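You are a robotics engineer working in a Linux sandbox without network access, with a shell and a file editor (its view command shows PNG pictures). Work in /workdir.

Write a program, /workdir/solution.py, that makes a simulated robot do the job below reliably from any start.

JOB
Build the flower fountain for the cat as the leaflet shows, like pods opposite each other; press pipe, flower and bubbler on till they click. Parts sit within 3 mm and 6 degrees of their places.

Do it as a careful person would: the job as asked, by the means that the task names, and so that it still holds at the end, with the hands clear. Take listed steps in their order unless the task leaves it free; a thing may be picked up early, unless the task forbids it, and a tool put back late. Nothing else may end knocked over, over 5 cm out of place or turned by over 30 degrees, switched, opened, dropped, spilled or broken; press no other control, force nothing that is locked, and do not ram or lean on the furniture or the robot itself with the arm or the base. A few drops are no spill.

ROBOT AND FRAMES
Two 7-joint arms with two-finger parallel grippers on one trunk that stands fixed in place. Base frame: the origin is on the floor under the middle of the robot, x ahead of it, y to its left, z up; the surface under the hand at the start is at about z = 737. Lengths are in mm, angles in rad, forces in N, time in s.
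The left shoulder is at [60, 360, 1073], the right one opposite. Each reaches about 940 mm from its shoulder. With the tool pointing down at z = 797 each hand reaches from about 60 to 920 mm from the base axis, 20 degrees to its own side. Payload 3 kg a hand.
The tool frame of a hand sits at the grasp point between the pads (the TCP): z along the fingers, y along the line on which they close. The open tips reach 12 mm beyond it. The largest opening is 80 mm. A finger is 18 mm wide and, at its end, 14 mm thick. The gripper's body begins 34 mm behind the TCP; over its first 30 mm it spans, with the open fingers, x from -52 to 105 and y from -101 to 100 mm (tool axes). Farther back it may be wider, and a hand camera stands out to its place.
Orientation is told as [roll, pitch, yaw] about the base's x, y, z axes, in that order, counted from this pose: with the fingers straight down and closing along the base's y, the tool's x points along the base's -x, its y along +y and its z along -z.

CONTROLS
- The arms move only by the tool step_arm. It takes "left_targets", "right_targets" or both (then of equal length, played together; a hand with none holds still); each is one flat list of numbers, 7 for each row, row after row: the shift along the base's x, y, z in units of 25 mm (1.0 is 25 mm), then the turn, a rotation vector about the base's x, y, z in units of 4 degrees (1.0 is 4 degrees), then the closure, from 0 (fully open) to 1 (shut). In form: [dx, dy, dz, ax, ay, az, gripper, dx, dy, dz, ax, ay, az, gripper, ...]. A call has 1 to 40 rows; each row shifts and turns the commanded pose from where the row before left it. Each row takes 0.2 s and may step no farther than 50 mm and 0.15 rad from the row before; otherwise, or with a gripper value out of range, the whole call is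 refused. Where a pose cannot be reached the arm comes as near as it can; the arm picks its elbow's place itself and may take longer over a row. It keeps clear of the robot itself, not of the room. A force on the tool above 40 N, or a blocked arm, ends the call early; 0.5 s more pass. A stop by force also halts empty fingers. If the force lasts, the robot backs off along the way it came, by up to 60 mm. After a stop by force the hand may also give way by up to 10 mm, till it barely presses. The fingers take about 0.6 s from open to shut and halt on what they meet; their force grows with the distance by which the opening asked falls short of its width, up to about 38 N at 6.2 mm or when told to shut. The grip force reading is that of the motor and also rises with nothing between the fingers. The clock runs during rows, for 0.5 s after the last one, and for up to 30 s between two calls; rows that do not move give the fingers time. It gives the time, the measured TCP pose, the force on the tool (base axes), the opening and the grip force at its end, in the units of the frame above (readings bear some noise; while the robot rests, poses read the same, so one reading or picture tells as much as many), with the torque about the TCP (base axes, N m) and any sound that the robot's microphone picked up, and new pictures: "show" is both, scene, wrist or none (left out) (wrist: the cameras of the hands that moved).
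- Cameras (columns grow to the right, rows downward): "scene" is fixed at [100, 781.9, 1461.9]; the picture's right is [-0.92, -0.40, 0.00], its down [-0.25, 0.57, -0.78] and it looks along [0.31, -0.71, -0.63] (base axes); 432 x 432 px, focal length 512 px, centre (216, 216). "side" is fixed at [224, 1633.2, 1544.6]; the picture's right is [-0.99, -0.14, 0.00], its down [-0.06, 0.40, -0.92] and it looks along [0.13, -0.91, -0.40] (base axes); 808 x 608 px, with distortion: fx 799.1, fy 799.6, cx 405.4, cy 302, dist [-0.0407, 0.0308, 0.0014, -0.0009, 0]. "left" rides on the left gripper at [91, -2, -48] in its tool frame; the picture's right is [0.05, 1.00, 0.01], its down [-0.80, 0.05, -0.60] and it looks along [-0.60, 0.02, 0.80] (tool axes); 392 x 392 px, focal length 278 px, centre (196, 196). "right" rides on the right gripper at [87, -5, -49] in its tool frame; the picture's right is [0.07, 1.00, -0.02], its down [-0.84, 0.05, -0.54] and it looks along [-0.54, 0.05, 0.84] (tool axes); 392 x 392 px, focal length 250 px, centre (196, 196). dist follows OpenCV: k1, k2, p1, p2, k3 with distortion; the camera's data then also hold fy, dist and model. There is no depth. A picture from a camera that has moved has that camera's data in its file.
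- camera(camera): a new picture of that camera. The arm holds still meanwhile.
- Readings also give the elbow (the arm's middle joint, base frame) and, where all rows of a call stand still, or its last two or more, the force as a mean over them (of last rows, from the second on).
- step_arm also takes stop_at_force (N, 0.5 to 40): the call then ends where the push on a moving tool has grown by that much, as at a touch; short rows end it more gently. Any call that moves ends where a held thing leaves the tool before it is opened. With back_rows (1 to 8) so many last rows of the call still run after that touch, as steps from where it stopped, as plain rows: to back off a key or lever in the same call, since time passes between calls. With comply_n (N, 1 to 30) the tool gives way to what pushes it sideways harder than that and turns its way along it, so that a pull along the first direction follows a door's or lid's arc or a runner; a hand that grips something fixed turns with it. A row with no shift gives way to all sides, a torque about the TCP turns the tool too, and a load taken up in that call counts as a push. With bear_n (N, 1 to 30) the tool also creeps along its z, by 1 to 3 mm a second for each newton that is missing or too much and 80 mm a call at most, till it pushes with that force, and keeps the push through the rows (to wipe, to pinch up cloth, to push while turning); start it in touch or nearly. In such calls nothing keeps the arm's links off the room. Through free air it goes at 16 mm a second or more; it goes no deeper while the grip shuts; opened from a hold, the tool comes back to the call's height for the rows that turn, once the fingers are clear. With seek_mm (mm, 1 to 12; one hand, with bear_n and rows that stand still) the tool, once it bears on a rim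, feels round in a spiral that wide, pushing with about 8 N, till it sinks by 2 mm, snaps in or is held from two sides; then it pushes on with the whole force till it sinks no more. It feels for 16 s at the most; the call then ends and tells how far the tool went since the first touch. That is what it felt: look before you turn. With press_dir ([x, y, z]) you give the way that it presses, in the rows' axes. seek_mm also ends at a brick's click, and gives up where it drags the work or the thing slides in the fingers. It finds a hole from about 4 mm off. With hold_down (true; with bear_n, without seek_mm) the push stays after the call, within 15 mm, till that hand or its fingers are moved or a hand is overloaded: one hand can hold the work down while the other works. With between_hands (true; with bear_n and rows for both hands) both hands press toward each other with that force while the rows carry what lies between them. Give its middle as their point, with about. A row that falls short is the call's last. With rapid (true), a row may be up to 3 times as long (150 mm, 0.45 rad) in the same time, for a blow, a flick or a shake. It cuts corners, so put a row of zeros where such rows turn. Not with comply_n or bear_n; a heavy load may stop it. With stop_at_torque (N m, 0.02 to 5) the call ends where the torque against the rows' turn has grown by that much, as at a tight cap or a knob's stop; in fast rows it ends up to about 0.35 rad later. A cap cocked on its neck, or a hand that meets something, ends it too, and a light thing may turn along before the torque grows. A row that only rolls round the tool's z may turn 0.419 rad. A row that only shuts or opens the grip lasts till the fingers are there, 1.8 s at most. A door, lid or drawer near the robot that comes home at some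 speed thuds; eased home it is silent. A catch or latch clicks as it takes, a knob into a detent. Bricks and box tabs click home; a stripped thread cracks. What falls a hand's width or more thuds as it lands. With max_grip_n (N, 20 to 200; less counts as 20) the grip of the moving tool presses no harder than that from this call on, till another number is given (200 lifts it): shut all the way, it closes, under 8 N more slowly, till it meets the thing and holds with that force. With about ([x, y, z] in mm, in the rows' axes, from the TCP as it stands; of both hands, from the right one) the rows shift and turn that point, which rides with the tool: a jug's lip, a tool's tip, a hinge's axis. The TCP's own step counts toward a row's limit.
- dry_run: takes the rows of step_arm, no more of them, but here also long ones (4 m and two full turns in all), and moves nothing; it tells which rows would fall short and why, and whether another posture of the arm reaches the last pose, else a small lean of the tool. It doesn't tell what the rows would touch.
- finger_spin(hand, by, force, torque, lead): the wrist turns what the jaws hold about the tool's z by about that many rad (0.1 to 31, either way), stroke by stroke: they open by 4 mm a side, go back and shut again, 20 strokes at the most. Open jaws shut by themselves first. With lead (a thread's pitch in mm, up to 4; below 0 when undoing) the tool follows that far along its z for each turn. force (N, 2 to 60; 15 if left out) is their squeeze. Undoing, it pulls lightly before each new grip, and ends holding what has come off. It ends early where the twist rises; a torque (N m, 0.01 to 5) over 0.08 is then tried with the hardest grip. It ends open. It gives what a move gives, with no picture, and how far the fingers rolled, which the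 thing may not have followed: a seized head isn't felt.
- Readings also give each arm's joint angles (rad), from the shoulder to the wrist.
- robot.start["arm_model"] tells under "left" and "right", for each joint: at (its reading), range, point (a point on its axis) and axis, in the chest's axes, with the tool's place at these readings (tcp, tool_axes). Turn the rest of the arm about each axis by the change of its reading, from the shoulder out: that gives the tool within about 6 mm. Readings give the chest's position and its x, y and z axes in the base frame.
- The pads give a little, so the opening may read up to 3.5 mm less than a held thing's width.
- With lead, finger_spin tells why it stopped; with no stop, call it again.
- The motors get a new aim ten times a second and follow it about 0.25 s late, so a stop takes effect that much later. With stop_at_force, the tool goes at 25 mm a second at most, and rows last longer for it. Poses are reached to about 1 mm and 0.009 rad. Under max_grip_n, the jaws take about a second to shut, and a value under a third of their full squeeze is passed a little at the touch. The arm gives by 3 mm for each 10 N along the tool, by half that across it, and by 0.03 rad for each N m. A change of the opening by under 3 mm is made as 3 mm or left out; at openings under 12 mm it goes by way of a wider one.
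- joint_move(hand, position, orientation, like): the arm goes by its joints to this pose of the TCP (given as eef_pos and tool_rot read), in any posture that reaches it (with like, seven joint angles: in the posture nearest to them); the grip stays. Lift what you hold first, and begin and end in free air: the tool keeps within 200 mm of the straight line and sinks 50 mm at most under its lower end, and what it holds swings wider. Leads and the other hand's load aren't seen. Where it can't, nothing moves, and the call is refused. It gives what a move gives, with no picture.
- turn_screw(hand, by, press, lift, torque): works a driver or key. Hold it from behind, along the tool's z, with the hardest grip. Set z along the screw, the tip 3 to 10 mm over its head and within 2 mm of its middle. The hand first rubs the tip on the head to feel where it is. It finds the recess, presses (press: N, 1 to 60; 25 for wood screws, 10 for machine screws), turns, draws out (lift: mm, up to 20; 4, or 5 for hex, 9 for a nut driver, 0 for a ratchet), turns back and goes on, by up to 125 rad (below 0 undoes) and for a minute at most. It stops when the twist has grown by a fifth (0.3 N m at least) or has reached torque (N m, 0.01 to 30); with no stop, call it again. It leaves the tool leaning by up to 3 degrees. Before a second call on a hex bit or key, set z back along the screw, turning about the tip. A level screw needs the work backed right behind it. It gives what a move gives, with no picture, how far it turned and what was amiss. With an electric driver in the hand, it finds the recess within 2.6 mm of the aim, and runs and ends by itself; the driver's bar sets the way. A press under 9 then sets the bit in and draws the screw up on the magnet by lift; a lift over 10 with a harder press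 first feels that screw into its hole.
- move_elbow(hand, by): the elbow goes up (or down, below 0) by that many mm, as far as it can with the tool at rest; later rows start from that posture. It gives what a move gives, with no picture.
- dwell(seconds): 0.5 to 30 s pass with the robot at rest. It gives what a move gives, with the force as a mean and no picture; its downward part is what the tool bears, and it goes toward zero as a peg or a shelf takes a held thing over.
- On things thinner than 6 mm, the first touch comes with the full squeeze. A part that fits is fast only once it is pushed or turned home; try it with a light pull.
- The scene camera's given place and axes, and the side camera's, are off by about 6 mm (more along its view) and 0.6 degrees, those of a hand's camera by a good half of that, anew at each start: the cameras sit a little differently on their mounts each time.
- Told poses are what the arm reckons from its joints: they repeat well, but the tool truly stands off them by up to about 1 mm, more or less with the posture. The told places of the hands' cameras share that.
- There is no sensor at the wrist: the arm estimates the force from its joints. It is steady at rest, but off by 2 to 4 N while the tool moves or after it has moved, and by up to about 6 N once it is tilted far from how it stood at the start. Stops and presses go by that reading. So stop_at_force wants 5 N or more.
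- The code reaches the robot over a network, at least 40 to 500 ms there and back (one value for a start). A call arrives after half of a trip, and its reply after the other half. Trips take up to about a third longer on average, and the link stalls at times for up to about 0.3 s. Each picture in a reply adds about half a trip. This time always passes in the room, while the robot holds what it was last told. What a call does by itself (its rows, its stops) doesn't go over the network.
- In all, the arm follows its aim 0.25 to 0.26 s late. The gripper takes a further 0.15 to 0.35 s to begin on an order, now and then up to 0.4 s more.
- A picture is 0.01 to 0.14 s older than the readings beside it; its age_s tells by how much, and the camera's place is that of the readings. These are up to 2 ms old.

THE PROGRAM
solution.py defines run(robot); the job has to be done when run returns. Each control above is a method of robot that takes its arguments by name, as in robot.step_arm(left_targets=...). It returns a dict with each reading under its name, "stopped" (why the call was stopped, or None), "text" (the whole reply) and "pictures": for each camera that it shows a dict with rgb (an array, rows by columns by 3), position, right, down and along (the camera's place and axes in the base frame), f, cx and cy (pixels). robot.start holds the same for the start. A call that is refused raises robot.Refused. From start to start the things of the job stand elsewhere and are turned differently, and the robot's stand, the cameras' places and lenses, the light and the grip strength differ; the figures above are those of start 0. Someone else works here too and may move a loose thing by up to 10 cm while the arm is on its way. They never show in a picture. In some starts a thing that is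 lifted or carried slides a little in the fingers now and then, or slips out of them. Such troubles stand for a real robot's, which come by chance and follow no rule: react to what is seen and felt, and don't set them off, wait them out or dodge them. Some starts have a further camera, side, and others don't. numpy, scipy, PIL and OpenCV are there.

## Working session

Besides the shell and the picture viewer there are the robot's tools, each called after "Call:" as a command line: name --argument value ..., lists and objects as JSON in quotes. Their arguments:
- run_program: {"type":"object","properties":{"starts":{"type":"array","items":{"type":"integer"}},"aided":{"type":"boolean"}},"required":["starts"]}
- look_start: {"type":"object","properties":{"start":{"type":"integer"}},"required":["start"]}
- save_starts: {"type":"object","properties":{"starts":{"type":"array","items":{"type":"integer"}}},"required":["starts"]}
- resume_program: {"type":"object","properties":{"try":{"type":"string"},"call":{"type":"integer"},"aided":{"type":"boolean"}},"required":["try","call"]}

Start 0 reads:
time_s: 0.0
left_eef_pos: [616.6, 228.8, 1029.2]
left_tool_rot: [0.0, 0.0, 0.0]
left_contact_force: [0.0, 0.0, 0.0]
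left_ft_torque: [0.0, 0.0, 0.0]
left_width: 80.0
left_grip_force: 0.1
left_joint angles: [0.138, 0.113, 0.096, 2.039, -0.014, 0.991, 0.241]
left_elbow: [175.2, 335.9, 1378.0]
right_eef_pos: [591.0, -299.2, 1000.5]
right_tool_rot: [0.0, 0.0, -0.002]
right_contact_force: [0.0, 0.0, 0.0]
right_ft_torque: [0.0, 0.0, 0.0]
right_width: 80.0
right_grip_force: 0.2
right_joint angles: [0.094, 0.044, 0.021, 2.208, 0.0, 0.89, 0.115]
right_elbow: [155.9, -349.0, 1384.8]
chest position: [0.1, -0.0, 1072.8]
chest axes: [[1.0, 0.0, 0.0], [0.0, 1.0, 0.0], [0.0, 0.0, 1.0]]
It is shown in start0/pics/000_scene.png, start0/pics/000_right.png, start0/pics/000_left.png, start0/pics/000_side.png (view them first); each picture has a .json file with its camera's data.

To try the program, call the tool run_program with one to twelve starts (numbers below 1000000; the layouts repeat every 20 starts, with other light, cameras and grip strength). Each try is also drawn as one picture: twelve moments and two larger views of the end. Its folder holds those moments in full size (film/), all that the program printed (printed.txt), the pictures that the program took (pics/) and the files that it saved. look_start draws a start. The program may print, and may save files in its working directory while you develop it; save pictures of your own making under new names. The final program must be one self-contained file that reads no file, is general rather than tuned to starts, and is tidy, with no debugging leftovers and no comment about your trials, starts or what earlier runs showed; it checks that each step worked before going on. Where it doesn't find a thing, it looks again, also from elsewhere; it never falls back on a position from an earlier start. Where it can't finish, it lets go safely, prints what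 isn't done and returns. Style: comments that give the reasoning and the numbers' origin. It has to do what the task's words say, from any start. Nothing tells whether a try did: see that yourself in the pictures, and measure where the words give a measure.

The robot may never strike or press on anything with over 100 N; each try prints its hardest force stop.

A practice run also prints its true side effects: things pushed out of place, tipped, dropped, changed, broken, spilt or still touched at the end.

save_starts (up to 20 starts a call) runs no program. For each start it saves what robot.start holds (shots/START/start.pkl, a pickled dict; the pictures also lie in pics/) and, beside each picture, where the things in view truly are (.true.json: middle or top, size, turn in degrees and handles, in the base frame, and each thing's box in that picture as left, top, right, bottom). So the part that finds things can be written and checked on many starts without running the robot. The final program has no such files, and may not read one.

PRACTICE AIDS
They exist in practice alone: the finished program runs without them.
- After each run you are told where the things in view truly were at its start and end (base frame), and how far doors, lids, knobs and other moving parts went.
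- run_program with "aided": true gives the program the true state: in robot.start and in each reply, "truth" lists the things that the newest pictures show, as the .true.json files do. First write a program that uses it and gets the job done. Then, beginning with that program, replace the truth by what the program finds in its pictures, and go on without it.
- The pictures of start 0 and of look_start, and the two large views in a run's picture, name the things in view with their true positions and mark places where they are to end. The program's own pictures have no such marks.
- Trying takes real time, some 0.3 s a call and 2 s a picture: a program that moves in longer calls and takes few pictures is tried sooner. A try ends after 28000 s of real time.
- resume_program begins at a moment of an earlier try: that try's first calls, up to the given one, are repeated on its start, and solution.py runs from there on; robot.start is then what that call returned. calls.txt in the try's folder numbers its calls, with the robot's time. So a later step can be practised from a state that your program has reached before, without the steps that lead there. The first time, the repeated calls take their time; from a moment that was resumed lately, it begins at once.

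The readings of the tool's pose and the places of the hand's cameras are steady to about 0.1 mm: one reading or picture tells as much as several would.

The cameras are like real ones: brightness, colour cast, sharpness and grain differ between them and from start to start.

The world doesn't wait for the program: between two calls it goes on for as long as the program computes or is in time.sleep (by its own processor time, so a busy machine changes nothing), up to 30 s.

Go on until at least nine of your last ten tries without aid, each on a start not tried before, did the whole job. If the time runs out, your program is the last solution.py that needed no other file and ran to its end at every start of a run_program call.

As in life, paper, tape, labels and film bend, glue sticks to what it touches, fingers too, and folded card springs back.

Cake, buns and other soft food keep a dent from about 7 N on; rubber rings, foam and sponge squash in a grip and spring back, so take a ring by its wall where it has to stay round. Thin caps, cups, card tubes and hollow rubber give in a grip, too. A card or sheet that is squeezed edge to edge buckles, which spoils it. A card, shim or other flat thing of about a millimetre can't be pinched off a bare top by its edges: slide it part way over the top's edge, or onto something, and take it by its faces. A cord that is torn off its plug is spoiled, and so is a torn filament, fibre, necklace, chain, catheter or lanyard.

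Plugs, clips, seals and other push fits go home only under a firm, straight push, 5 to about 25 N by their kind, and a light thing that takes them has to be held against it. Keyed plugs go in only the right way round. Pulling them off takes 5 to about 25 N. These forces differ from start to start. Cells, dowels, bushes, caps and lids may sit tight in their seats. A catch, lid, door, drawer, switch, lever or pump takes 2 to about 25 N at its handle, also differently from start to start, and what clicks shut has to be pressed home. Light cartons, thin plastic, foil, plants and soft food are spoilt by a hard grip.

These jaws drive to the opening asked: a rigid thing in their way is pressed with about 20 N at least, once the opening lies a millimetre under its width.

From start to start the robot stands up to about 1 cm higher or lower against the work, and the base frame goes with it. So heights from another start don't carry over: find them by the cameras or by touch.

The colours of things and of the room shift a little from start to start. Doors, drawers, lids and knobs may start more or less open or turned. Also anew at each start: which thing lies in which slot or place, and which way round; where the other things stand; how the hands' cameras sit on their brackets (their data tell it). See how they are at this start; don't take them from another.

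```bash
cd /workdir; ls -laR . | head -50; cat start0/pics/*.json; nproc; free -g; python3 -c "import cv2, numpy, scipy; print(cv2.__version__, numpy.__version__, scipy.__version__)"
```

```text
.:
total 16
drwxr-xr-x  4 agent agent 4096 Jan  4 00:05 .
drwxr-xr-x 22 root  root  4096 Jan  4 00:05 ..
drwxr-xr-x  2 agent agent 4096 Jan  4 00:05 pics
drwxr-xr-x  3 agent agent 4096 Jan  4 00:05 start0

./pics:
total 8
drwxr-xr-x 2 agent agent 4096 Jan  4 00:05 .
drwxr-xr-x 4 agent agent 4096 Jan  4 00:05 ..

./start0:
total 12
drwxr-xr-x 3 agent agent 4096 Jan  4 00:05 .
drwxr-xr-x 4 agent agent 4096 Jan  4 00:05 ..
drwxr-xr-x 2 agent agent 4096 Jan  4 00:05 pics

./start0/pics:
total 1492
drwxr-xr-x 2 agent agent   4096 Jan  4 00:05 .
drwxr-xr-x 3 agent agent   4096 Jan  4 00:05 ..
-rw-r--r-- 1 agent agent    196 Jan  1  1970 000_left.json
-rw-r--r-- 1 agent agent 207642 Jan  1  1970 000_left.png
-rw-r--r-- 1 agent agent    197 Jan  1  1970 000_right.json
-rw-r--r-- 1 agent agent 267243 Jan  1  1970 000_right.png
-rw-r--r-- 1 agent agent    196 Jan  1  1970 000_scene.json
-rw-r--r-- 1 agent agent 337465 Jan  1  1970 000_scene.png
-rw-r--r-- 1 agent agent    277 Jan  1  1970 000_side.json
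-rw-r--r-- 1 agent agent 682798 Jan  1  1970 000_side.png
{"position": [526.1, 226.8, 1077.4], "right": [-0.0438, 0.999, -0.0143], "down": [0.8002, 0.0437, 0.5983], "along": [0.5983, 0.0148, -0.8012], "f": 277.8, "cx": 196.0, "cy": 196.0, "age_s": 0.046}{"position": [504.1, -304.0, 1051.2], "right": [-0.0641, 0.9978, 0.0184], "down": [0.8389, 0.0438, 0.5425], "along": [0.5405, 0.0502, -0.8398], "f": 249.5, "cx": 196.0, "cy": 196.0, "age_s": 0.025}{"position": [100.0, 781.9, 1461.9], "right": [-0.9153, -0.4028, 0.0], "down": [-0.2526, 0.574, -0.7789], "along": [0.3137, -0.7129, -0.6271], "f": 512.3, "cx": 216.0, "cy": 216.0, "age_s": 0.073}{"position": [224.0, 1633.2, 1544.6], "right": [-0.9905, -0.1378, 0.0], "down": [-0.0553, 0.3976, -0.9159], "along": [0.1262, -0.9071, -0.4015], "f": 799.1, "cx": 405.4, "cy": 302.0, "fy": 799.6, "dist": [-0.0407, 0.0308, 0.0014, -0.0009, 0], "model": "radial", "age_s": 0.061}2
               total        used        free      shared  buff/cache   available
Mem:               3           0           3           0           0           3
Swap:              0           0           0
4.12.0 2.3.5 1.16.1
```

View /workdir/start0/pics/000_scene.png

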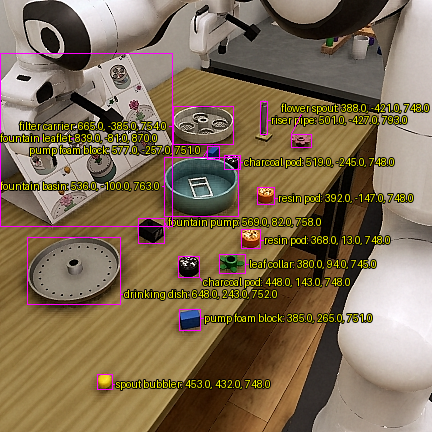

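View /workdir/start0/pics/000_right.png

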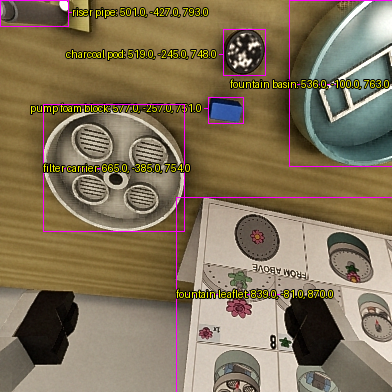

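View /workdir/start0/pics/000_left.png

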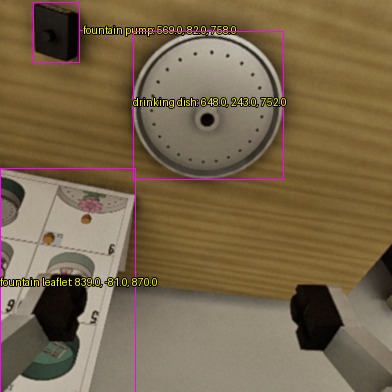

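View /workdir/start0/pics/000_side.png

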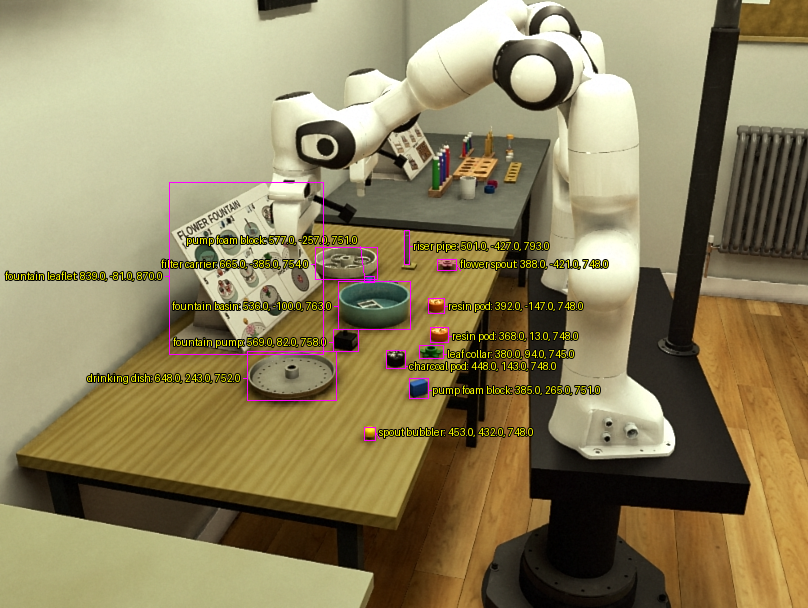

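Call:
save_starts --starts '[0,1,2,3,4,5,6,7,8,9,10,11,12,13,14,15,16,17,18,19]'

```text
shots/0: start.pkl, pics/000_scene.true.json, pics/000_right.true.json, pics/000_left.true.json, pics/000_side.true.json
shots/1: start.pkl, pics/000_scene.true.json, pics/000_right.true.json, pics/000_left.true.json, pics/000_side.true.json
shots/2: start.pkl, pics/000_scene.true.json, pics/000_right.true.json, pics/000_left.true.json, pics/000_side.true.json
shots/3: start.pkl, pics/000_scene.true.json, pics/000_right.true.json, pics/000_left.true.json, pics/000_side.true.json
shots/4: start.pkl, pics/000_scene.true.json, pics/000_right.true.json, pics/000_left.true.json, pics/000_side.true.json
shots/5: start.pkl, pics/000_scene.true.json, pics/000_right.true.json, pics/000_left.true.json, pics/000_side.true.json
shots/6: start.pkl, pics/000_scene.true.json, pics/000_right.true.json, pics/000_left.true.json, pics/000_side.true.json
shots/7: start.pkl, pics/000_scene.true.json, pics/000_right.true.json, pics/000_left.true.json, pics/000_side.true.json
shots/8: start.pkl, pics/000_scene.true.json, pics/000_right.true.json, pics/000_left.true.json, pics/000_side.true.json
shots/9: start.pkl, pics/000_scene.true.json, pics/000_right.true.json, pics/000_left.true.json, pics/000_side.true.json
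shots/10: start.pkl, pics/000_scene.true.json, pics/000_right.true.json, pics/000_left.true.json, pics/000_side.true.json
shots/11: start.pkl, pics/000_scene.true.json, pics/000_right.true.json, pics/000_left.true.json, pics/000_side.true.json
shots/12: start.pkl, pics/000_scene.true.json, pics/000_right.true.json, pics/000_left.true.json, pics/000_side.true.json
shots/13: start.pkl, pics/000_scene.true.json, pics/000_right.true.json, pics/000_left.true.json, pics/000_side.true.json
shots/14: start.pkl, pics/000_scene.true.json, pics/000_right.true.json, pics/000_left.true.json, pics/000_side.true.json
shots/15: start.pkl, pics/000_scene.true.json, pics/000_right.true.json, pics/000_left.true.json, pics/000_side.true.json
shots/16: start.pkl, pics/000_scene.true.json, pics/000_right.true.json, pics/000_left.true.json, pics/000_side.true.json
shots/17: start.pkl, pics/000_scene.true.json, pics/000_right.true.json, pics/000_left.true.json, pics/000_side.true.json
shots/18: start.pkl, pics/000_scene.true.json, pics/000_right.true.json, pics/000_left.true.json, pics/000_side.true.json
shots/19: start.pkl, pics/000_scene.true.json, pics/000_right.true.json, pics/000_left.true.json, pics/000_side.true.json
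```

```bash
cd /workdir; ls shots/0 shots/0/pics; cat shots/0/pics/000_side.true.json; python3 -c "
import pickle
s=pickle.load(open('shots/0/start.pkl','rb'))
for k,v in s.items():
    if k=='pictures':
        for c,p in v.items(): print(c,{a:(b if a!='rgb' else b.shape) for a,b in p.items()})
    else: print(k,':',v)
"
```

```text
shots/0:
pics
start.pkl

shots/0/pics:
000_left.json
000_left.png
000_left.true.json
000_right.json
000_right.png
000_right.true.json
000_scene.json
000_scene.png
000_scene.true.json
000_side.json
000_side.png
000_side.true.json
{"time_s": 0.0, "things": [{"name": "fountain pump", "centre": [569.0, 82.0, 758.0], "size": [44.0, 34.0, 42.0], "yaw": -14.0, "tilt": 0, "foot_top_z": [737.0, 779.0], "box": [333, 329, 358, 351]}, {"name": "pump foam block", "centre": [385.0, 265.0, 751.0], "size": [18.0, 34.0, 28.0], "yaw": 128.0, "tilt": 0, "foot_top_z": [737.0, 765.0], "box": [409, 378, 428, 398]}, {"name": "pump foam block", "centre": [577.0, -257.0, 751.0], "size": [18.0, 34.0, 28.0], "yaw": -4.0, "tilt": 0, "foot_top_z": [737.0, 765.0], "box": [364, 276, 374, 282]}, {"name": "filter carrier", "centre": [665.0, -385.0, 754.0], "size": [170.0, 170.0, 34.0], "yaw": 170.0, "tilt": 0, "foot_top_z": [737.0, 771.0], "box": [315, 247, 377, 279]}, {"name": "charcoal pod", "centre": [448.0, 143.0, 748.0], "size": [40.0, 40.0, 22.0], "yaw": 103.0, "tilt": 0, "foot_top_z": [737.0, 759.0], "box": [386, 350, 405, 368]}, {"name": "resin pod", "centre": [392.0, -147.0, 748.0], "size": [40.0, 40.0, 22.0], "yaw": 72.0, "tilt": 0, "foot_top_z": [737.0, 759.0], "box": [428, 298, 444, 313]}, {"name": "charcoal pod", "centre": [519.0, -245.0, 748.0], "size": [40.0, 40.0, 22.0], "yaw": 61.0, "tilt": 0, "foot_top_z": [737.0, 759.0]}, {"name": "resin pod", "centre":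 [368.0, 13.0, 748.0], "size": [40.0, 40.0, 22.0], "yaw": 113.0, "tilt": 0, "foot_top_z": [737.0, 759.0], "box": [430, 327, 448, 342]}, {"name": "drinking dish", "centre": [648.0, 243.0, 752.0], "size": [178.0, 178.0, 30.0], "yaw": 75.0, "tilt": 0, "foot_top_z": [737.0, 767.0], "box": [247, 351, 336, 400]}, {"name": "leaf collar", "centre": [380.0, 94.0, 745.0], "size": [51.0, 53.0, 17.0], "yaw": -15.0, "tilt": 0, "foot_top_z": [737.0, 754.0], "box": [419, 345, 443, 358]}, {"name": "riser pipe", "centre": [501.0, -427.0, 793.0], "size": [16.0, 16.0, 96.0], "yaw": -88.0, "tilt": 0, "foot_top_z": [745.0, 841.0], "box": [404, 230, 409, 264]}, {"name": "flower spout", "centre": [388.0, -421.0, 748.0], "size": [56.0, 56.0, 22.0], "yaw": -15.0, "tilt": 0, "foot_top_z": [737.0, 759.0], "box": [437, 259, 456, 270]}, {"name": "spout bubbler", "centre": [453.0, 432.0, 748.0], "size": [21.0, 21.0, 22.0], "yaw": 175.0, "tilt": 0, "foot_top_z": [737.0, 758.0], "box": [364, 427, 375, 440]}, {"name": "fountain basin", "centre": [536.0, -100.0, 763.0], "size": [172.0, 172.0, 52.0], "yaw": -52.0, "tilt": 0, "foot_top_z": [737.0, 789.0], "box": [338, 281, 410, 329]}, {"name": "fountain leaflet", "centre": [839.0, -81.0, 870.0], "size": [420.0, 193.0, 265.0], "yaw": -101.0, "tilt": 0, "foot_top_z": [737.0, 1002.0], "box": [169, 182, 323, 354]}]}stopped : None
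text : time_s: 0.0
left_eef_pos: [616.6, 228.8, 1029.2]
left_tool_rot: [0.0, 0.0, 0.0]
left_contact_force: [0.0, 0.0, 0.0]
left_ft_torque: [0.0, 0.0, 0.0]
left_width: 80.0
left_grip_force: 0.1
left_joint angles: [0.138, 0.113, 0.096, 2.039, -0.014, 0.991, 0.241]
left_elbow: [175.2, 335.9, 1378.0]
right_eef_pos: [591.0, -299.2, 1000.5]
right_tool_rot: [0.0, 0.0, -0.002]
right_contact_force: [0.0, 0.0, 0.0]
right_ft_torque: [0.0, 0.0, 0.0]
right_width: 80.0
right_grip_force: 0.2
right_joint angles: [0.094, 0.044, 0.021, 2.208, 0.0, 0.89, 0.115]
right_elbow: [155.9, -349.0, 1384.8]
chest position: [0.1, -0.0, 1072.8]
chest axes: [[1.0, 0.0, 0.0], [0.0, 1.0, 0.0], [0.0, 0.0, 1.0]]
time_s : 0.0
left_eef_pos : [616.6, 228.8, 1029.2]
left_tool_rot : [0.0, 0.0, 0.0]
left_contact_force : [0.0, 0.0, 0.0]
left_ft_torque : [0.0, 0.0, 0.0]
left_width : 80.0
left_grip_force : 0.1
left_joint angles : [0.138, 0.113, 0.096, 2.039, -0.014, 0.991, 0.241]
left_elbow : [175.2, 335.9, 1378.0]
right_eef_pos : [591.0, -299.2, 1000.5]
right_tool_rot : [0.0, 0.0, -0.002]
right_contact_force : [0.0, 0.0, 0.0]
right_ft_torque : [0.0, 0.0, 0.0]
right_width : 80.0
right_grip_force : 0.2
right_joint angles : [0.094, 0.044, 0.021, 2.208, 0.0, 0.89, 0.115]
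right_elbow : [155.9, -349.0, 1384.8]
chest position : [0.1, -0.0, 1072.8]
chest axes : [[1.0, 0.0, 0.0], [0.0, 1.0, 0.0], [0.0, 0.0, 1.0]]
scene {'position': array([ 100. ,  781.9, 1461.9]), 'right': array([-0.9153, -0.4028,  0.    ]), 'down': array([-0.2526,  0.574 , -0.7789]), 'along': array([ 0.3137, -0.7129, -0.6271]), 'f': 512.3, 'cx': 216.0, 'cy': 216.0, 'age_s': 0.073, 'rgb': (432, 432, 3)}
right {'position': array([ 504.1, -304. , 1051.2]), 'right': array([-0.0641,  0.9978,  0.0184]), 'down': array([0.8389, 0.0438, 0.5425]), 'along': array([ 0.5405,  0.0502, -0.8398]), 'f': 249.5, 'cx': 196.0, 'cy': 196.0, 'age_s': 0.025, 'rgb': (392, 392, 3)}
left {'position': array([ 526.1,  226.8, 1077.4]), 'right': array([-0.0438,  0.999 , -0.0143]), 'down': array([0.8002, 0.0437, 0.5983]), 'along': array([ 0.5983,  0.0148, -0.8012]), 'f': 277.8, 'cx': 196.0, 'cy': 196.0, 'age_s': 0.046, 'rgb': (392, 392, 3)}
side {'position': array([ 224. , 1633.2, 1544.6]), 'right': array([-0.9905, -0.1378,  0.    ]), 'down': array([-0.0553,  0.3976, -0.9159]), 'along': array([ 0.1262, -0.9071, -0.4015]), 'f': 799.1, 'cx': 405.4, 'cy': 302.0, 'fy': 799.6, 'dist': array([-0.0407,  0.0308,  0.0014, -0.0009,  0.    ]), 'model': 'radial', 'age_s': 0.061, 'rgb': (608, 808, 3)}
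arm_model : {'left': {'at': [0.13788, 0.11345, 0.09634, 2.03785, -0.01326, 0.99117, 0.24033], 'range': [[-2.86234, 2.86234], [-1.72788, 1.72788], [-2.86234, 2.86234], [0.10472, 3.03687], [-2.86234, 2.86234], [-0.57596, 3.12414], [-3.64774, 2.07694]], 'point': [[60.0, 360.0, 0.0], [60.0, 360.0, 0.0], [95.4, 355.1, 314.0], [175.1, 336.0, 304.7], [531.3, 249.6, 163.3], [531.3, 249.6, 163.3], [616.7, 228.7, 56.3]], 'axis': [[0.0, 0.0, -1.0], [0.1375, 0.9905, 0.0], [-0.112, 0.0156, -0.9936], [0.2316, 0.9728, -0.0109], [-0.8124, 0.1995, 0.5479], [0.2387, 0.9711, 0.0003], [0.0001, -0.0003, 1.0]], 'slides': [False, False, False, False, False, False, False], 'tcp': [616.7, 228.7, -43.7], 'tool_axes': [[-1.0, 0.0006, 0.0001], [0.0006, 1.0, 0.0003], [-0.0001, 0.0003, -1.0]]}, 'right': {'at': [0.0939, 0.04346, 0.02025, 2.20802, -0.0007, 0.89064, 0.11572], 'range': [[-2.86234, 2.86234], [-1.72788, 1.72788], [-2.86234, 2.86234], [0.10472, 3.03687], [-2.86234, 2.86234], [-0.57596, 3.12414], [-3.64774, 2.07694]], 'point': [[60.0, -360.0, 0.0], [60.0, -360.0, 0.0], [73.7, -358.7, 315.7], [155.5, -349.3, 312.1], [503.6, -309.3, 134.6], [503.6, -309.3, 134.6], [591.0, -299.2, 27.5]], 'axis': [[0.0, 0.0, 1.0], [-0.0938, 0.9956, 0.0], [0.0432, 0.0041, 0.9991], [-0.1138, 0.9935, 0.0009], [0.772, 0.089, -0.6293], [-0.1143, 0.9934, 0.0003], [-0.0004, 0.0002, -1.0]], 'slides': [False, False, False, False, False, False, False], 'tcp': [590.9, -299.2, -72.5], 'tool_axes': [[-1.0, 0.0011, 0.0004], [0.0011, 1.0, 0.0002], [-0.0004, 0.0002, -1.0]]}}
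```

```bash
cd /workdir; cat > tools_truth.py <<'E'
import json,glob,pickle,sys
def truth(s):
    T={}
    for f in sorted(glob.glob(f'shots/{s}/pics/*.true.json')):
        for t in json.load(open(f))['things']:
            T[(t['name'],tuple(t['centre']))]=t
    return sorted(T.values(),key=lambda t:t['name'])
if __name__=='__main__':
  for s in range(20):
    st=pickle.load(open(f'shots/{s}/start.pkl','rb'))
    print(s,st['left_eef_pos'],st['right_eef_pos'],[ (c,p['f']) for c,p in st['pictures'].items()], st['pictures']['scene']['position'])
    print('   ','; '.join(f"{t['name'].split()[-2][:4]+t['name'].split()[-1][:4]} {int(t['centre'][0])},{int(t['centre'][1])},{int(t['yaw'])}" for t in truth(s)))
E
python3 tools_truth.py
python3 - <<'E'
import sys; sys.path.insert(0,'/workdir')
from tools_truth import truth
from collections import defaultdict
D=defaultdict(set)
for s in range(20):
    for t in truth(s): D[t['name']].add(tuple(t['size'])+(t['tilt'],))
for k,v in D.items(): print(k,v)
print([ [t['foot_top_z'][0] for t in truth(s) if t['name']=='fountain basin'] for s in range(20)])
E
```

```text
0 [616.6, 228.8, 1029.2] [591.0, -299.2, 1000.5] [('scene', 512.3), ('right', 249.5), ('left', 277.8), ('side', 799.1)] [ 100.   781.9 1461.9]
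    charpod 448,143,103; charpod 519,-245,61; drindish 648,243,75; filtcarr 665,-385,170; flowspou 388,-421,-15; founbasi 536,-100,-52; founleaf 839,-81,-101; founpump 569,82,-14; leafcoll 380,94,-15; foambloc 385,265,128; foambloc 577,-257,-4; resipod 392,-147,72; resipod 368,13,113; risepipe 501,-427,-88; spoububb 453,432,175
1 [595.1, 343.7, 1086.7] [561.6, -138.8, 1089.4] [('scene', 419.3), ('right', 298.3), ('left', 255.5), ('side', 799.1)] [ 317.7 -635.3 1520.2]
    charpod 368,435,179; charpod 392,197,-57; drindish 530,235,-166; filtcarr 620,-188,-3; flowspou 424,-236,-144; founbasi 531,22,-128; founleaf 823,-62,-89; founpump 373,27,25; leafcoll 564,393,80; foambloc 352,-177,-52; foambloc 412,360,27; resipod 454,-109,-123; resipod 367,-289,-78; risepipe 558,-327,-88; spoububb 333,160,20
2 [529.8, 238.0, 1014.4] [540.4, -278.0, 1048.5] [('scene', 451.0), ('right', 288.1), ('left', 266.4), ('side', 791.1)] [ 138.7 -644.1 1396.6]
    charpod 432,443,-88; charpod 522,-345,100; drindish 589,-160,-82; filtcarr 639,293,-32; flowspou 565,486,-99; founbasi 604,88,-90; founleaf 882,105,-92; founpump 403,-7,-160; leafcoll 417,-224,91; foambloc 399,309,176; foambloc 748,64,-38; resipod 502,285,168; resipod 404,75,-156; risepipe 544,-281,-96; spoububb 470,62,85
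3 [636.9, 126.9, 1022.6] [471.4, -258.9, 998.7] [('scene', 593.5), ('right', 261.2), ('left', 254.8), ('side', 815.1)] [ 122.4  592.  1414. ]
    charpod 438,-6,-102; charpod 400,165,15; drindish 648,-313,-104; filtcarr 591,144,-131; flowspou 430,-197,-37; founbasi 644,-84,-118; founleaf 893,-65,-86; founpump 473,-92,-89; leafcoll 533,-482,-175; foambloc 478,-297,165; foambloc 457,-392,84; resipod 426,110,-6; resipod 601,307,17; risepipe 587,-463,-90; spoububb 419,-64,92
4 [577.1, 338.2, 1046.3] [478.8, -77.8, 1029.8] [('scene', 379.2), ('right', 283.3), ('left', 286.8), ('side', 753.3)] [ 784.8 -497.9 1673.8]
    charpod 432,-482,104; charpod 409,-176,28; drindish 618,-288,-109; filtcarr 613,180,-175; flowspou 449,133,-9; founbasi 608,-18,-81; founleaf 881,-73,-97; founpump 548,362,-40; leafcoll 350,-80,61; foambloc 371,-6,171; foambloc 413,-252,93; resipod 466,-365,-95; resipod 415,-400,-131; risepipe 548,-425,-83; spoububb 386,276,-171
5 [604.2, 181.9, 998.3] [601.2, -237.9, 984.4] [('scene', 446.7), ('right', 271.1), ('left', 251.9), ('side', 719.6)] [ 878.7  601.  1538.5]
    charpod 553,-469,-124; charpod 614,80,15; drindish 780,-279,166; filtcarr 770,286,21; flowspou 576,6,5; founbasi 749,-72,-133; founleaf 1001,-157,-94; founpump 645,-297,-49; leafcoll 700,111,125; foambloc 541,-44,35; foambloc 498,-7,6; resipod 525,312,32; resipod 516,-405,109; risepipe 678,-425,-92; spoububb 579,-144,-109
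6 [466.2, 484.6, 1079.9] [480.6, -65.5, 980.6] [('scene', 405.5), ('right', 294.3), ('left', 249.6), ('side', 782.9)] [1030.   -98.8 1548.8]
    charpod 452,29,90; charpod 395,205,106; drindish 548,529,120; filtcarr 669,-1,112; flowspou 468,349,123; founbasi 564,201,-43; founpump 332,424,148; leafcoll 368,294,-63; foambloc 471,110,-153; foambloc 399,611,-34; resipod 529,-39,25; resipod 570,-167,-100; risepipe 660,-126,-84; spoububb 463,-143,-6
7 [415.7, 527.3, 1050.2] [406.7, 57.5, 1097.0] [('scene', 566.0), ('right', 239.8), ('left', 258.9), ('side', 632.8)] [ 144.1 -899.1 1622.5]
    charpod 746,-129,-116; charpod 401,-188,-27; drindish 592,-109,-83; filtcarr 558,372,44; flowspou 621,209,26; founbasi 513,116,-124; founpump 335,188,-72; leafcoll 433,556,-25; foambloc 312,534,16; foambloc 390,-7,-45; resipod 351,30,-97; resipod 385,267,106; risepipe 599,-262,-82; spoububb 346,325,-42
8 [628.3, 259.5, 1075.9] [623.1, -306.4, 1047.7] [('scene', 467.5), ('right', 240.6), ('left', 255.5), ('side', 718.3)] [  81.3  890.  1415.5]
    charpod 494,175,126; charpod 701,240,-92; drindish 518,498,-87; filtcarr 752,-181,-92; flowspou 604,287,-61; founbasi 726,70,-40; founpump 524,55,-173; leafcoll 594,-139,21; foambloc 548,11,128; foambloc 443,125,-70; resipod 516,362,145; resipod 902,-272,-26; risepipe 739,-307,-92; spoububb 529,-69,-67
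9 [570.3, 162.7, 1024.2] [584.4, -295.5, 1063.3] [('scene', 404.8), ('right', 261.3), ('left', 239.1), ('side', 753.9)] [ 205.5 -772.2 1440.7]
    charpod 507,112,-40; charpod 582,25,-22; drindish 576,-316,83; filtcarr 797,85,141; flowspou 383,-469,177; founbasi 688,-94,-67; founleaf 946,-213,-104; founpump 520,-13,-87; leafcoll 457,-39,-64; foambloc 622,235,-10; foambloc 679,292,169; resipod 421,-280,103; resipod 526,245,134; risepipe 537,-470,-104; spoububb 499,-145,-60
10 [497.7, 190.3, 1073.0] [528.0, -245.4, 991.9] [('scene', 593.5), ('right', 241.5), ('left', 291.5), ('side', 823.3)] [  16.2 1081.8 1527.6]
    charpod 610,-311,-75; charpod 490,387,109; drindish 668,342,-89; filtcarr 716,-101,177; flowspou 496,159,-19; founbasi 627,112,-76; founpump 534,2,127; leafcoll 549,-121,179; foambloc 442,522,-112; foambloc 464,236,19; resipod 535,240,57; resipod 594,503,78; risepipe 669,-248,-85; spoububb 444,-122,-6
11 [595.6, 258.4, 1043.2] [619.0, -213.7, 1012.2] [('scene', 584.0), ('right', 285.3), ('left', 240.0), ('side', 831.5)] [ 501.9 -981.  1822.5]
    charpod 481,-258,129; charpod 441,-409,10; drindish 643,-205,-68; filtcarr 549,294,12; flowspou 361,297,-163; founbasi 632,23,-103; founleaf 915,0,-85; founpump 438,-5,-58; leafcoll 427,-119,18; foambloc 371,140,171; foambloc 450,70,57; resipod 478,-183,-20; resipod 370,-16,-88; risepipe 598,-374,-87; spoububb 384,406,180
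12 [438.5, 321.3, 1067.8] [483.1, -43.9, 1019.7] [('scene', 434.0), ('right', 290.7), ('left', 292.4), ('side', 831.5)] [ 615.7  801.5 1657.3]
    charpod 357,414,-32; charpod 508,-195,-111; drindish 593,411,-80; filtcarr 662,-112,171; flowspou 391,-234,108; founbasi 557,172,-79; founpump 449,454,174; leafcoll 493,-111,-77; foambloc 359,95,-123; foambloc 651,278,137; resipod 374,194,-68; resipod 410,59,-58; risepipe 582,-242,-86; spoububb 468,651,-171
13 [527.8, 161.9, 1006.4] [610.0, -216.5, 1010.6] [('scene', 393.5), ('right', 292.3), ('left', 241.0), ('side', 815.1)] [ 144.2  782.2 1436.1]
    charpod 383,433,-96; charpod 550,-81,139; drindish 602,366,-66; filtcarr 688,-71,95; flowspou 463,-60,-132; founbasi 603,114,-63; founleaf 886,324,-72; founpump 407,149,5; leafcoll 710,-293,156; foambloc 421,294,-97; foambloc 347,492,-71; resipod 439,15,1; resipod 540,-300,-46; risepipe 680,-222,-77; spoububb 447,107,34
14 [488.3, 256.2, 1062.7] [608.0, -177.4, 1059.1] [('scene', 593.5), ('right', 300.4), ('left', 273.3), ('side', 807.7)] [ 809.8  774.  1919.7]
    charpod 534,-48,-175; charpod 778,329,85; drindish 725,-343,-11; filtcarr 708,125,-62; flowspou 527,-402,-114; founbasi 683,-84,-108; founleaf 985,-143,-97; founpump 603,-204,-18; leafcoll 612,352,-101; foambloc 484,-99,-74; foambloc 543,55,83; resipod 470,-318,175; resipod 529,316,-67; risepipe 616,-463,-114; spoububb 442,-159,-173
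15 [492.8, 189.2, 1006.6] [575.2, -216.8, 997.5] [('scene', 453.1), ('right', 260.7), ('left', 274.2), ('side', 710.5)] [ 824.9  671.  1515.6]
    charpod 528,290,-63; charpod 524,117,85; drindish 678,-133,-14; filtcarr 709,354,-175; flowspou 465,296,-8; founbasi 735,88,-76; founpump 503,-166,-164; leafcoll 477,-245,-167; foambloc 519,406,84; foambloc 769,-258,40; resipod 469,31,5; resipod 545,207,43; risepipe 685,-289,-87; spoububb 508,-337,-68
16 [665.7, 212.6, 1014.8] [601.8, -327.1, 995.2] [('scene', 523.4), ('right', 281.8), ('left', 295.5), ('side', 695.5)] [  787.2 -1029.2  1822.8]
    charpod 494,-70,52; charpod 432,-469,-149; drindish 757,161,-25; filtcarr 675,-294,173; flowspou 678,-523,-18; founbasi 634,-101,-52; founleaf 939,-32,-99; founpump 743,327,-92; leafcoll 440,-277,-111; foambloc 762,-14,123; foambloc 574,239,1; resipod 430,-114,-69; resipod 582,79,-136; risepipe 580,-428,-98; spoububb 638,345,162
17 [534.1, 348.8, 1092.0] [508.9, -142.5, 1016.2] [('scene', 593.5), ('right', 239.2), ('left', 270.8), ('side', 714.9)] [  179.3 -1225.   2026.8]
    charpod 484,-209,-78; charpod 352,257,-103; drindish 713,342,-107; filtcarr 664,-185,9; flowspou 422,-347,24; founbasi 629,24,-40; founleaf 901,-6,-82; founpump 439,29,-58; leafcoll 506,311,25; foambloc 434,-39,-48; foambloc 428,353,56; resipod 322,418,-4; resipod 505,-398,-106; risepipe 642,-353,-94; spoububb 451,159,-166
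18 [565.3, -3.8, 1056.7] [462.2, -452.0, 1013.2] [('scene', 389.1), ('right', 245.0), ('left', 263.5), ('side', 815.1)] [ 298.8  726.4 1390.2]
    charpod 807,-427,-93; charpod 434,-413,135; drindish 791,224,98; filtcarr 641,-353,-68; flowspou 605,34,-12; founbasi 667,-142,-132; founpump 526,-270,-109; leafcoll 471,-117,40; foambloc 598,242,154; foambloc 570,158,-76; resipod 512,-29,14; resipod 520,-465,-91; risepipe 586,-467,-102; spoububb 517,160,-4
19 [535.3, 303.1, 1029.3] [620.1, -250.1, 1009.4] [('scene', 593.5), ('right', 278.4), ('left', 292.4), ('side', 815.1)] [  47.  1045.3 1747.5]
    charpod 444,-43,-35; charpod 551,-293,10; drindish 697,326,-110; filtcarr 742,-169,53; flowspou 410,364,-102; founbasi 644,31,-29; founpump 512,-78,11; leafcoll 409,467,50; foambloc 470,278,-110; foambloc 472,511,163; resipod 450,17,-2; resipod 546,-214,4; risepipe 650,-299,-84; spoububb 441,117,161
charcoal pod {(40.0, 40.0, 22.0, 0)}
drinking dish {(178.0, 178.0, 30.0, 0)}
filter carrier {(170.0, 170.0, 34.0, 0)}
flower spout {(56.0, 56.0, 22.0, 0)}
fountain basin {(172.0, 172.0, 52.0, 0)}
fountain leaflet {(420.0, 193.0, 265.0, 0)}
fountain pump {(44.0, 34.0, 42.0, 0)}
leaf collar {(51.0, 53.0, 17.0, 0)}
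pump foam block {(18.0, 34.0, 28.0, 0)}
resin pod {(40.0, 40.0, 22.0, 0)}
riser pipe {(16.0, 16.0, 96.0, 0)}
spout bubbler {(21.0, 21.0, 22.0, 0)}
[[737.0], [747.0], [731.0], [744.0], [749.0], [739.0], [731.0], [742.0], [738.0], [748.0], [732.0], [744.0], [731.0], [731.0], [747.0], [745.0], [738.0], [745.0], [745.0], [731.0]]
```

```bash
cd /workdir; mkdir -p v; python3 - <<'E'
import pickle,numpy as np,cv2
from PIL import Image
ims=[pickle.load(open(f'shots/{s}/start.pkl','rb'))['pictures']['scene']['rgb'] for s in range(12)]
Image.fromarray(np.vstack([np.hstack(ims[i*4:i*4+4]) for i in range(3)])).save('v/scenes.png')
E
```

```text
(no output)
```

View /workdir/v/scenes.png

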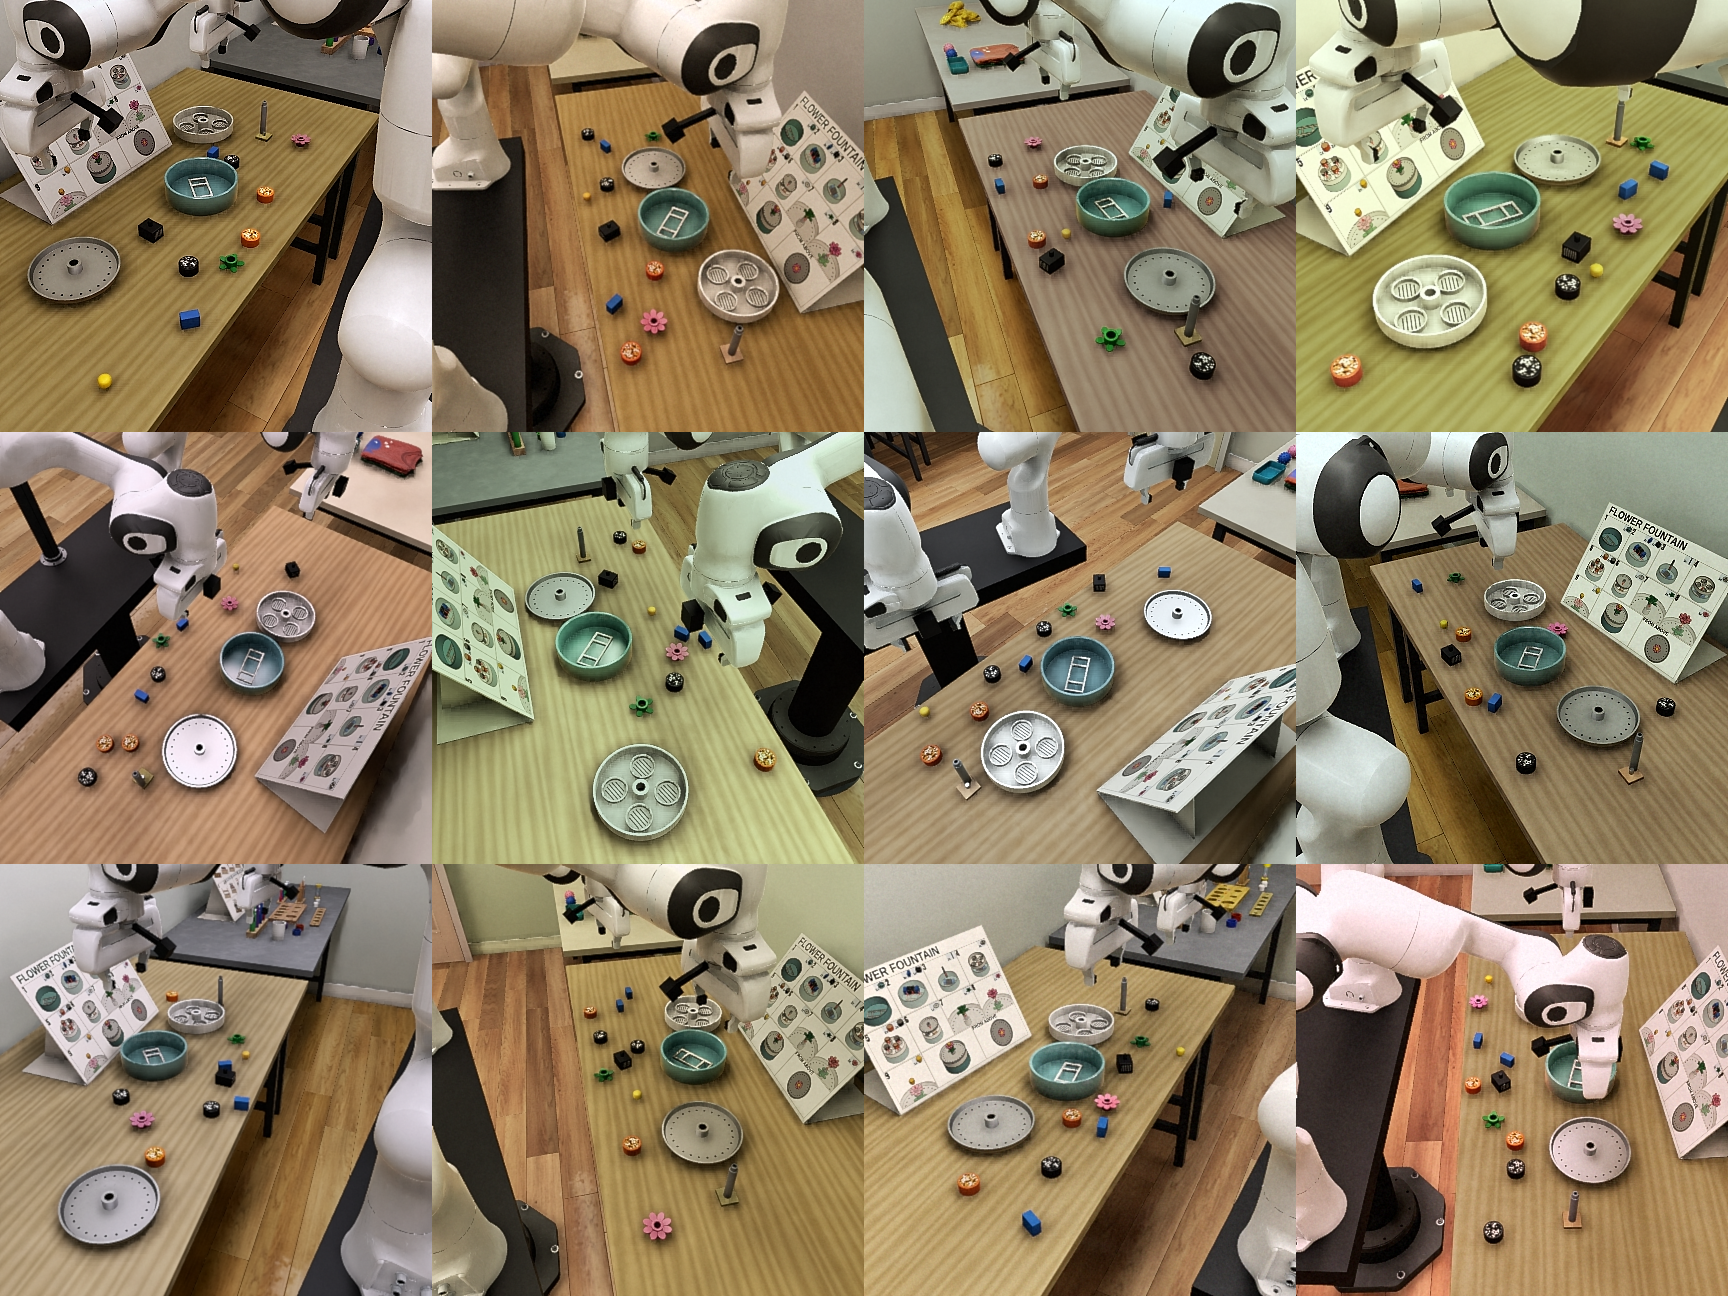

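```bash
cd /workdir; cat > lib0.py <<'E'
import numpy as np, pickle, math
from scipy.spatial.transform import Rotation as Rot
R0=np.diag([-1.,1.,-1.])
class Bot:
    def __init__(s,robot):
        s.r=robot; s.last=robot.start; s.grip={h:1-robot.start[h+'_width']/80 for h in('left','right')}
        for h in s.grip: s.grip[h]=min(1,max(0,s.grip[h]))
        s.shots=[]
    def pos(s,h): return np.array(s.last[h+'_eef_pos'],float)
    def rot(s,h): return Rot.from_euler('xyz',s.last[h+'_tool_rot'])
    def F(s,h): return np.array(s.last[h+'_contact_force'],float)
    def step(s,h,rows,**k):
        s.last=s.r.step_arm(**{h+'_targets':[float(x) for r in rows for x in r]},**k)
        if s.last['stopped']: print('STOP',s.last['stopped'])
        return s.last
    def move(s,h,p=None,rpy=None,grip=None,step=40,**k):
        p=s.pos(h) if p is None else np.array(p,float)
        d=p-s.pos(h)
        rv=np.zeros(3) if rpy is None else (Rot.from_euler('xyz',rpy)*s.rot(h).inv()).as_rotvec()
        if grip is not None: s.grip[h]=grip
        n=max(1,math.ceil(np.linalg.norm(d)/step),math.ceil(np.linalg.norm(rv)/0.14))
        row=list(d/n/25)+list(np.degrees(rv)/n/4)+[s.grip[h]]
        while n>0:
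            r=s.step(h,[row]*min(n,40),**k); n-=40
            if r['stopped']: break
        return r
    def shot(s,h,tag=''):
        r=s.r.camera(camera=h)
        p=dict(r['pictures'][h]); p['tag']=tag; p['hand']=h; p['truth']=r.get('truth')
        for a in('left','right'):
            p[a+'_pos']=s.pos(a); p[a+'_rpy']=s.last[a+'_tool_rot']
        s.shots.append(p); pickle.dump(s.shots,open('shots.pkl','wb'))
        return r
E
cat lib0.py > solution.py; cat >> solution.py <<'E'
def run(robot):
    b=Bot(robot)
    print(robot.start.get('truth'))
    h='right'
    c=np.array([839,-81,870.]); yaw=math.radians(-11)
    f=np.array([math.cos(yaw),math.sin(yaw),0]); l=np.array([-f[1],f[0],0])
    def camto(h,cp,rpy):
        R=Rot.from_euler('xyz',rpy).as_matrix()@R0
        r=b.move(h,cp-R@np.array([87,-5,-49.]),rpy)
        print(cp-R@np.array([87,-5,-49.]),b.pos(h),b.last[h+'_tool_rot'])
    b.move('left',[500,400,1050])
    up=np.array([0,0,1.])
    camto(h,c-f*330+up*170,[0,-0.45,yaw]); r=b.shot(h); print(r['text']); print(r.keys())
    for dz,df in((70,35),(-50,-35)):
        for dl in(-130,0,130):
            camto(h,c-f*(200-df)+up*(110+dz)+l*dl,[0,-0.35,yaw]); b.shot(h)
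    print(b.last['text'])
E
```

```text
(no output)
```

Call:
run_program --starts '[0]' --aided true

```text
start 0: the program ran to its end; ended at 19 s after 15 calls; force stops 0; side effects: none; picture: runs/002_start0/film.png
truly, at the start (base frame, mm): fountain pump middle [569.0, 82.0, 758.0], turned -14.0 degrees; pump foam block middle [385.0, 265.0, 751.0], turned 128.0 degrees; pump foam block middle [577.0, -257.0, 751.0], turned -4.0 degrees; filter carrier middle [665.0, -385.0, 754.0], turned 170.0 degrees; charcoal pod middle [448.0, 143.0, 748.0], turned 103.0 degrees; resin pod middle [392.0, -147.0, 748.0], turned 72.0 degrees; charcoal pod middle [519.0, -245.0, 748.0], turned 61.0 degrees; resin pod middle [368.0, 13.0, 748.0], turned 113.0 degrees; drinking dish middle [648.0, 243.0, 752.0], turned 75.0 degrees; leaf collar middle [380.0, 94.0, 745.0], turned -15.0 degrees; riser pipe middle [501.0, -427.0, 793.0], turned -88.0 degrees; flower spout middle [388.0, -421.0, 748.0], turned -15.0 degrees; spout bubbler middle [453.0, 432.0, 748.0], turned 175.0 degrees; fountain basin middle [536.0, -100.0, 763.0], turned -52.0 degrees; fountain leaflet middle [839.0, -81.0, 870.0], turned -101.0 degrees
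truly, at the end (base frame, mm): fountain pump middle [569.0, 82.0, 758.0], turned -14.0 degrees; pump foam block middle [385.0, 265.0, 751.0], turned 128.0 degrees; pump foam block middle [577.0, -257.0, 751.0], turned -4.0 degrees; filter carrier middle [665.0, -385.0, 754.0], turned 170.0 degrees; charcoal pod middle [448.0, 143.0, 748.0], turned 103.0 degrees; resin pod middle [392.0, -147.0, 748.0], turned 72.0 degrees; charcoal pod middle [519.0, -245.0, 748.0], turned 61.0 degrees; resin pod middle [368.0, 13.0, 748.0], turned 113.0 degrees; drinking dish middle [648.0, 243.0, 752.0], turned 75.0 degrees; leaf collar middle [380.0, 94.0, 745.0], turned -15.0 degrees; riser pipe middle [501.0, -427.0, 793.0], turned -88.0 degrees; flower spout middle [388.0, -421.0, 748.0], turned -15.0 degrees; spout bubbler middle [453.0, 432.0, 748.0], turned 175.0 degrees; fountain leaflet middle [839.0, -81.0, 870.0], turned -101.0 degrees; fountain basin middle [536.0, -100.0, 763.0], turned -52.0 degrees
p_z': [737.0, 759.0]}, {'name': 'drinking dish', 'centre': [648.0, 243.0, 752.0], 'size': [178.0, 178.0, 30.0], 'yaw': 75.0, 'tilt': 0, 'foot_top_z': [737.0, 767.0]}, {'name': 'leaf collar', 'centre': [380.0, 94.0, 745.0], 'size': [51.0, 53.0, 17.0], 'yaw': -15.0, 'tilt': 0, 'foot_top_z': [737.0, 754.0]}, {'name': 'riser pipe', 'centre': [501.0, -427.0, 793.0], 'size': [16.0, 16.0, 96.0], 'yaw': -88.0, 'tilt': 0, 'foot_top_z': [745.0, 841.0]}, {'name': 'flower spout', 'centre': [388.0, -421.0, 748.0], 'size': [56.0, 56.0, 22.0], 'yaw': -15.0, 'tilt': 0, 'foot_top_z': [737.0, 759.0]}, {'name': 'spout bubbler', 'centre': [453.0, 432.0, 748.0], 'size': [21.0, 21.0, 22.0], 'yaw': 175.0, 'tilt': 0, 'foot_top_z': [737.0, 758.0]}, {'name': 'fountain basin', 'centre': [536.0, -100.0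, 763.0], 'size': [172.0, 172.0, 52.0], 'yaw': -52.0, 'tilt': 0, 'foot_top_z': [737.0, 789.0]}, {'name': 'fountain leaflet', 'centre': [839.0, -81.0, 870.0], 'size': [420.0, 193.0, 265.0], 'yaw': -101.0, 'tilt': 0, 'foot_top_z': [737.0, 1002.0]}]
[ 613.83839176  -32.13943351 1033.72009345] [ 613.8  -32.4 1034.1] [-0.002, -0.452, -0.192]
taken
dict_keys(['stopped', 'text', 'taken', 'truth', 'pictures'])
[ 749.89758271 -191.01983145 1033.80284632] [ 749.2 -189.7 1034.2] [-0.002, -0.351, -0.192]
[ 774.7027521   -63.4082976  1033.80284632] [ 775.3  -64.1 1034.2] [-0.003, -0.351, -0.194]
[ 799.5079215    64.20323625 1033.80284632] [ 797.5   54.1 1033.1] [0.008, -0.346, -0.188]
[ 681.18367986 -177.66320177  913.80284632] [ 680.7 -177.3  914.3] [0.002, -0.356, -0.192]
[705.98884926 -50.05166793 913.80284632] [706.  -49.6 913.3] [-0.003, -0.347, -0.194]
[730.79401866  77.55986592 913.80284632] [730.2  76.9 914.1] [-0.003, -0.347, -0.194]
time_s: 19.0
left_eef_pos: [500.2, 400.0, 1050.3]
left_tool_rot: [0.0, 0.0, 0.0]
left_contact_force: [-0.3, -0.4, -0.2]
left_ft_torque: [0.05, 0.06, 0.01]
left_width: 80.0
left_grip_force: 0.1
left_joint angles: [-0.016, -0.293, -0.072, 2.445, -0.024, 0.99, -0.07]
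left_elbow: [46.8, 366.1, 1399.0]
right_eef_pos: [730.2, 76.9, 914.1]
right_tool_rot: [-0.003, -0.347, -0.194]
right_contact_force: [1.0, -1.0, 0.4]
right_ft_torque: [0.04, -0.01, -0.08]
right_width: 80.0
right_grip_force: 0.0
right_joint angles: [0.593, 0.864, 0.035, 1.232, -0.379, 0.838, 1.033]
right_elbow: [302.1, -192.9, 1214.9]
right joints allow a turn about the tool's z of: [1.396, -4.887]
chest position: [0.1, 0.1, 1072.8]
chest axes: [[1.0, 0.0001, 0.0], [-0.0001, 1.0, 0.0], [0.0, 0.0, 1.0]]
```

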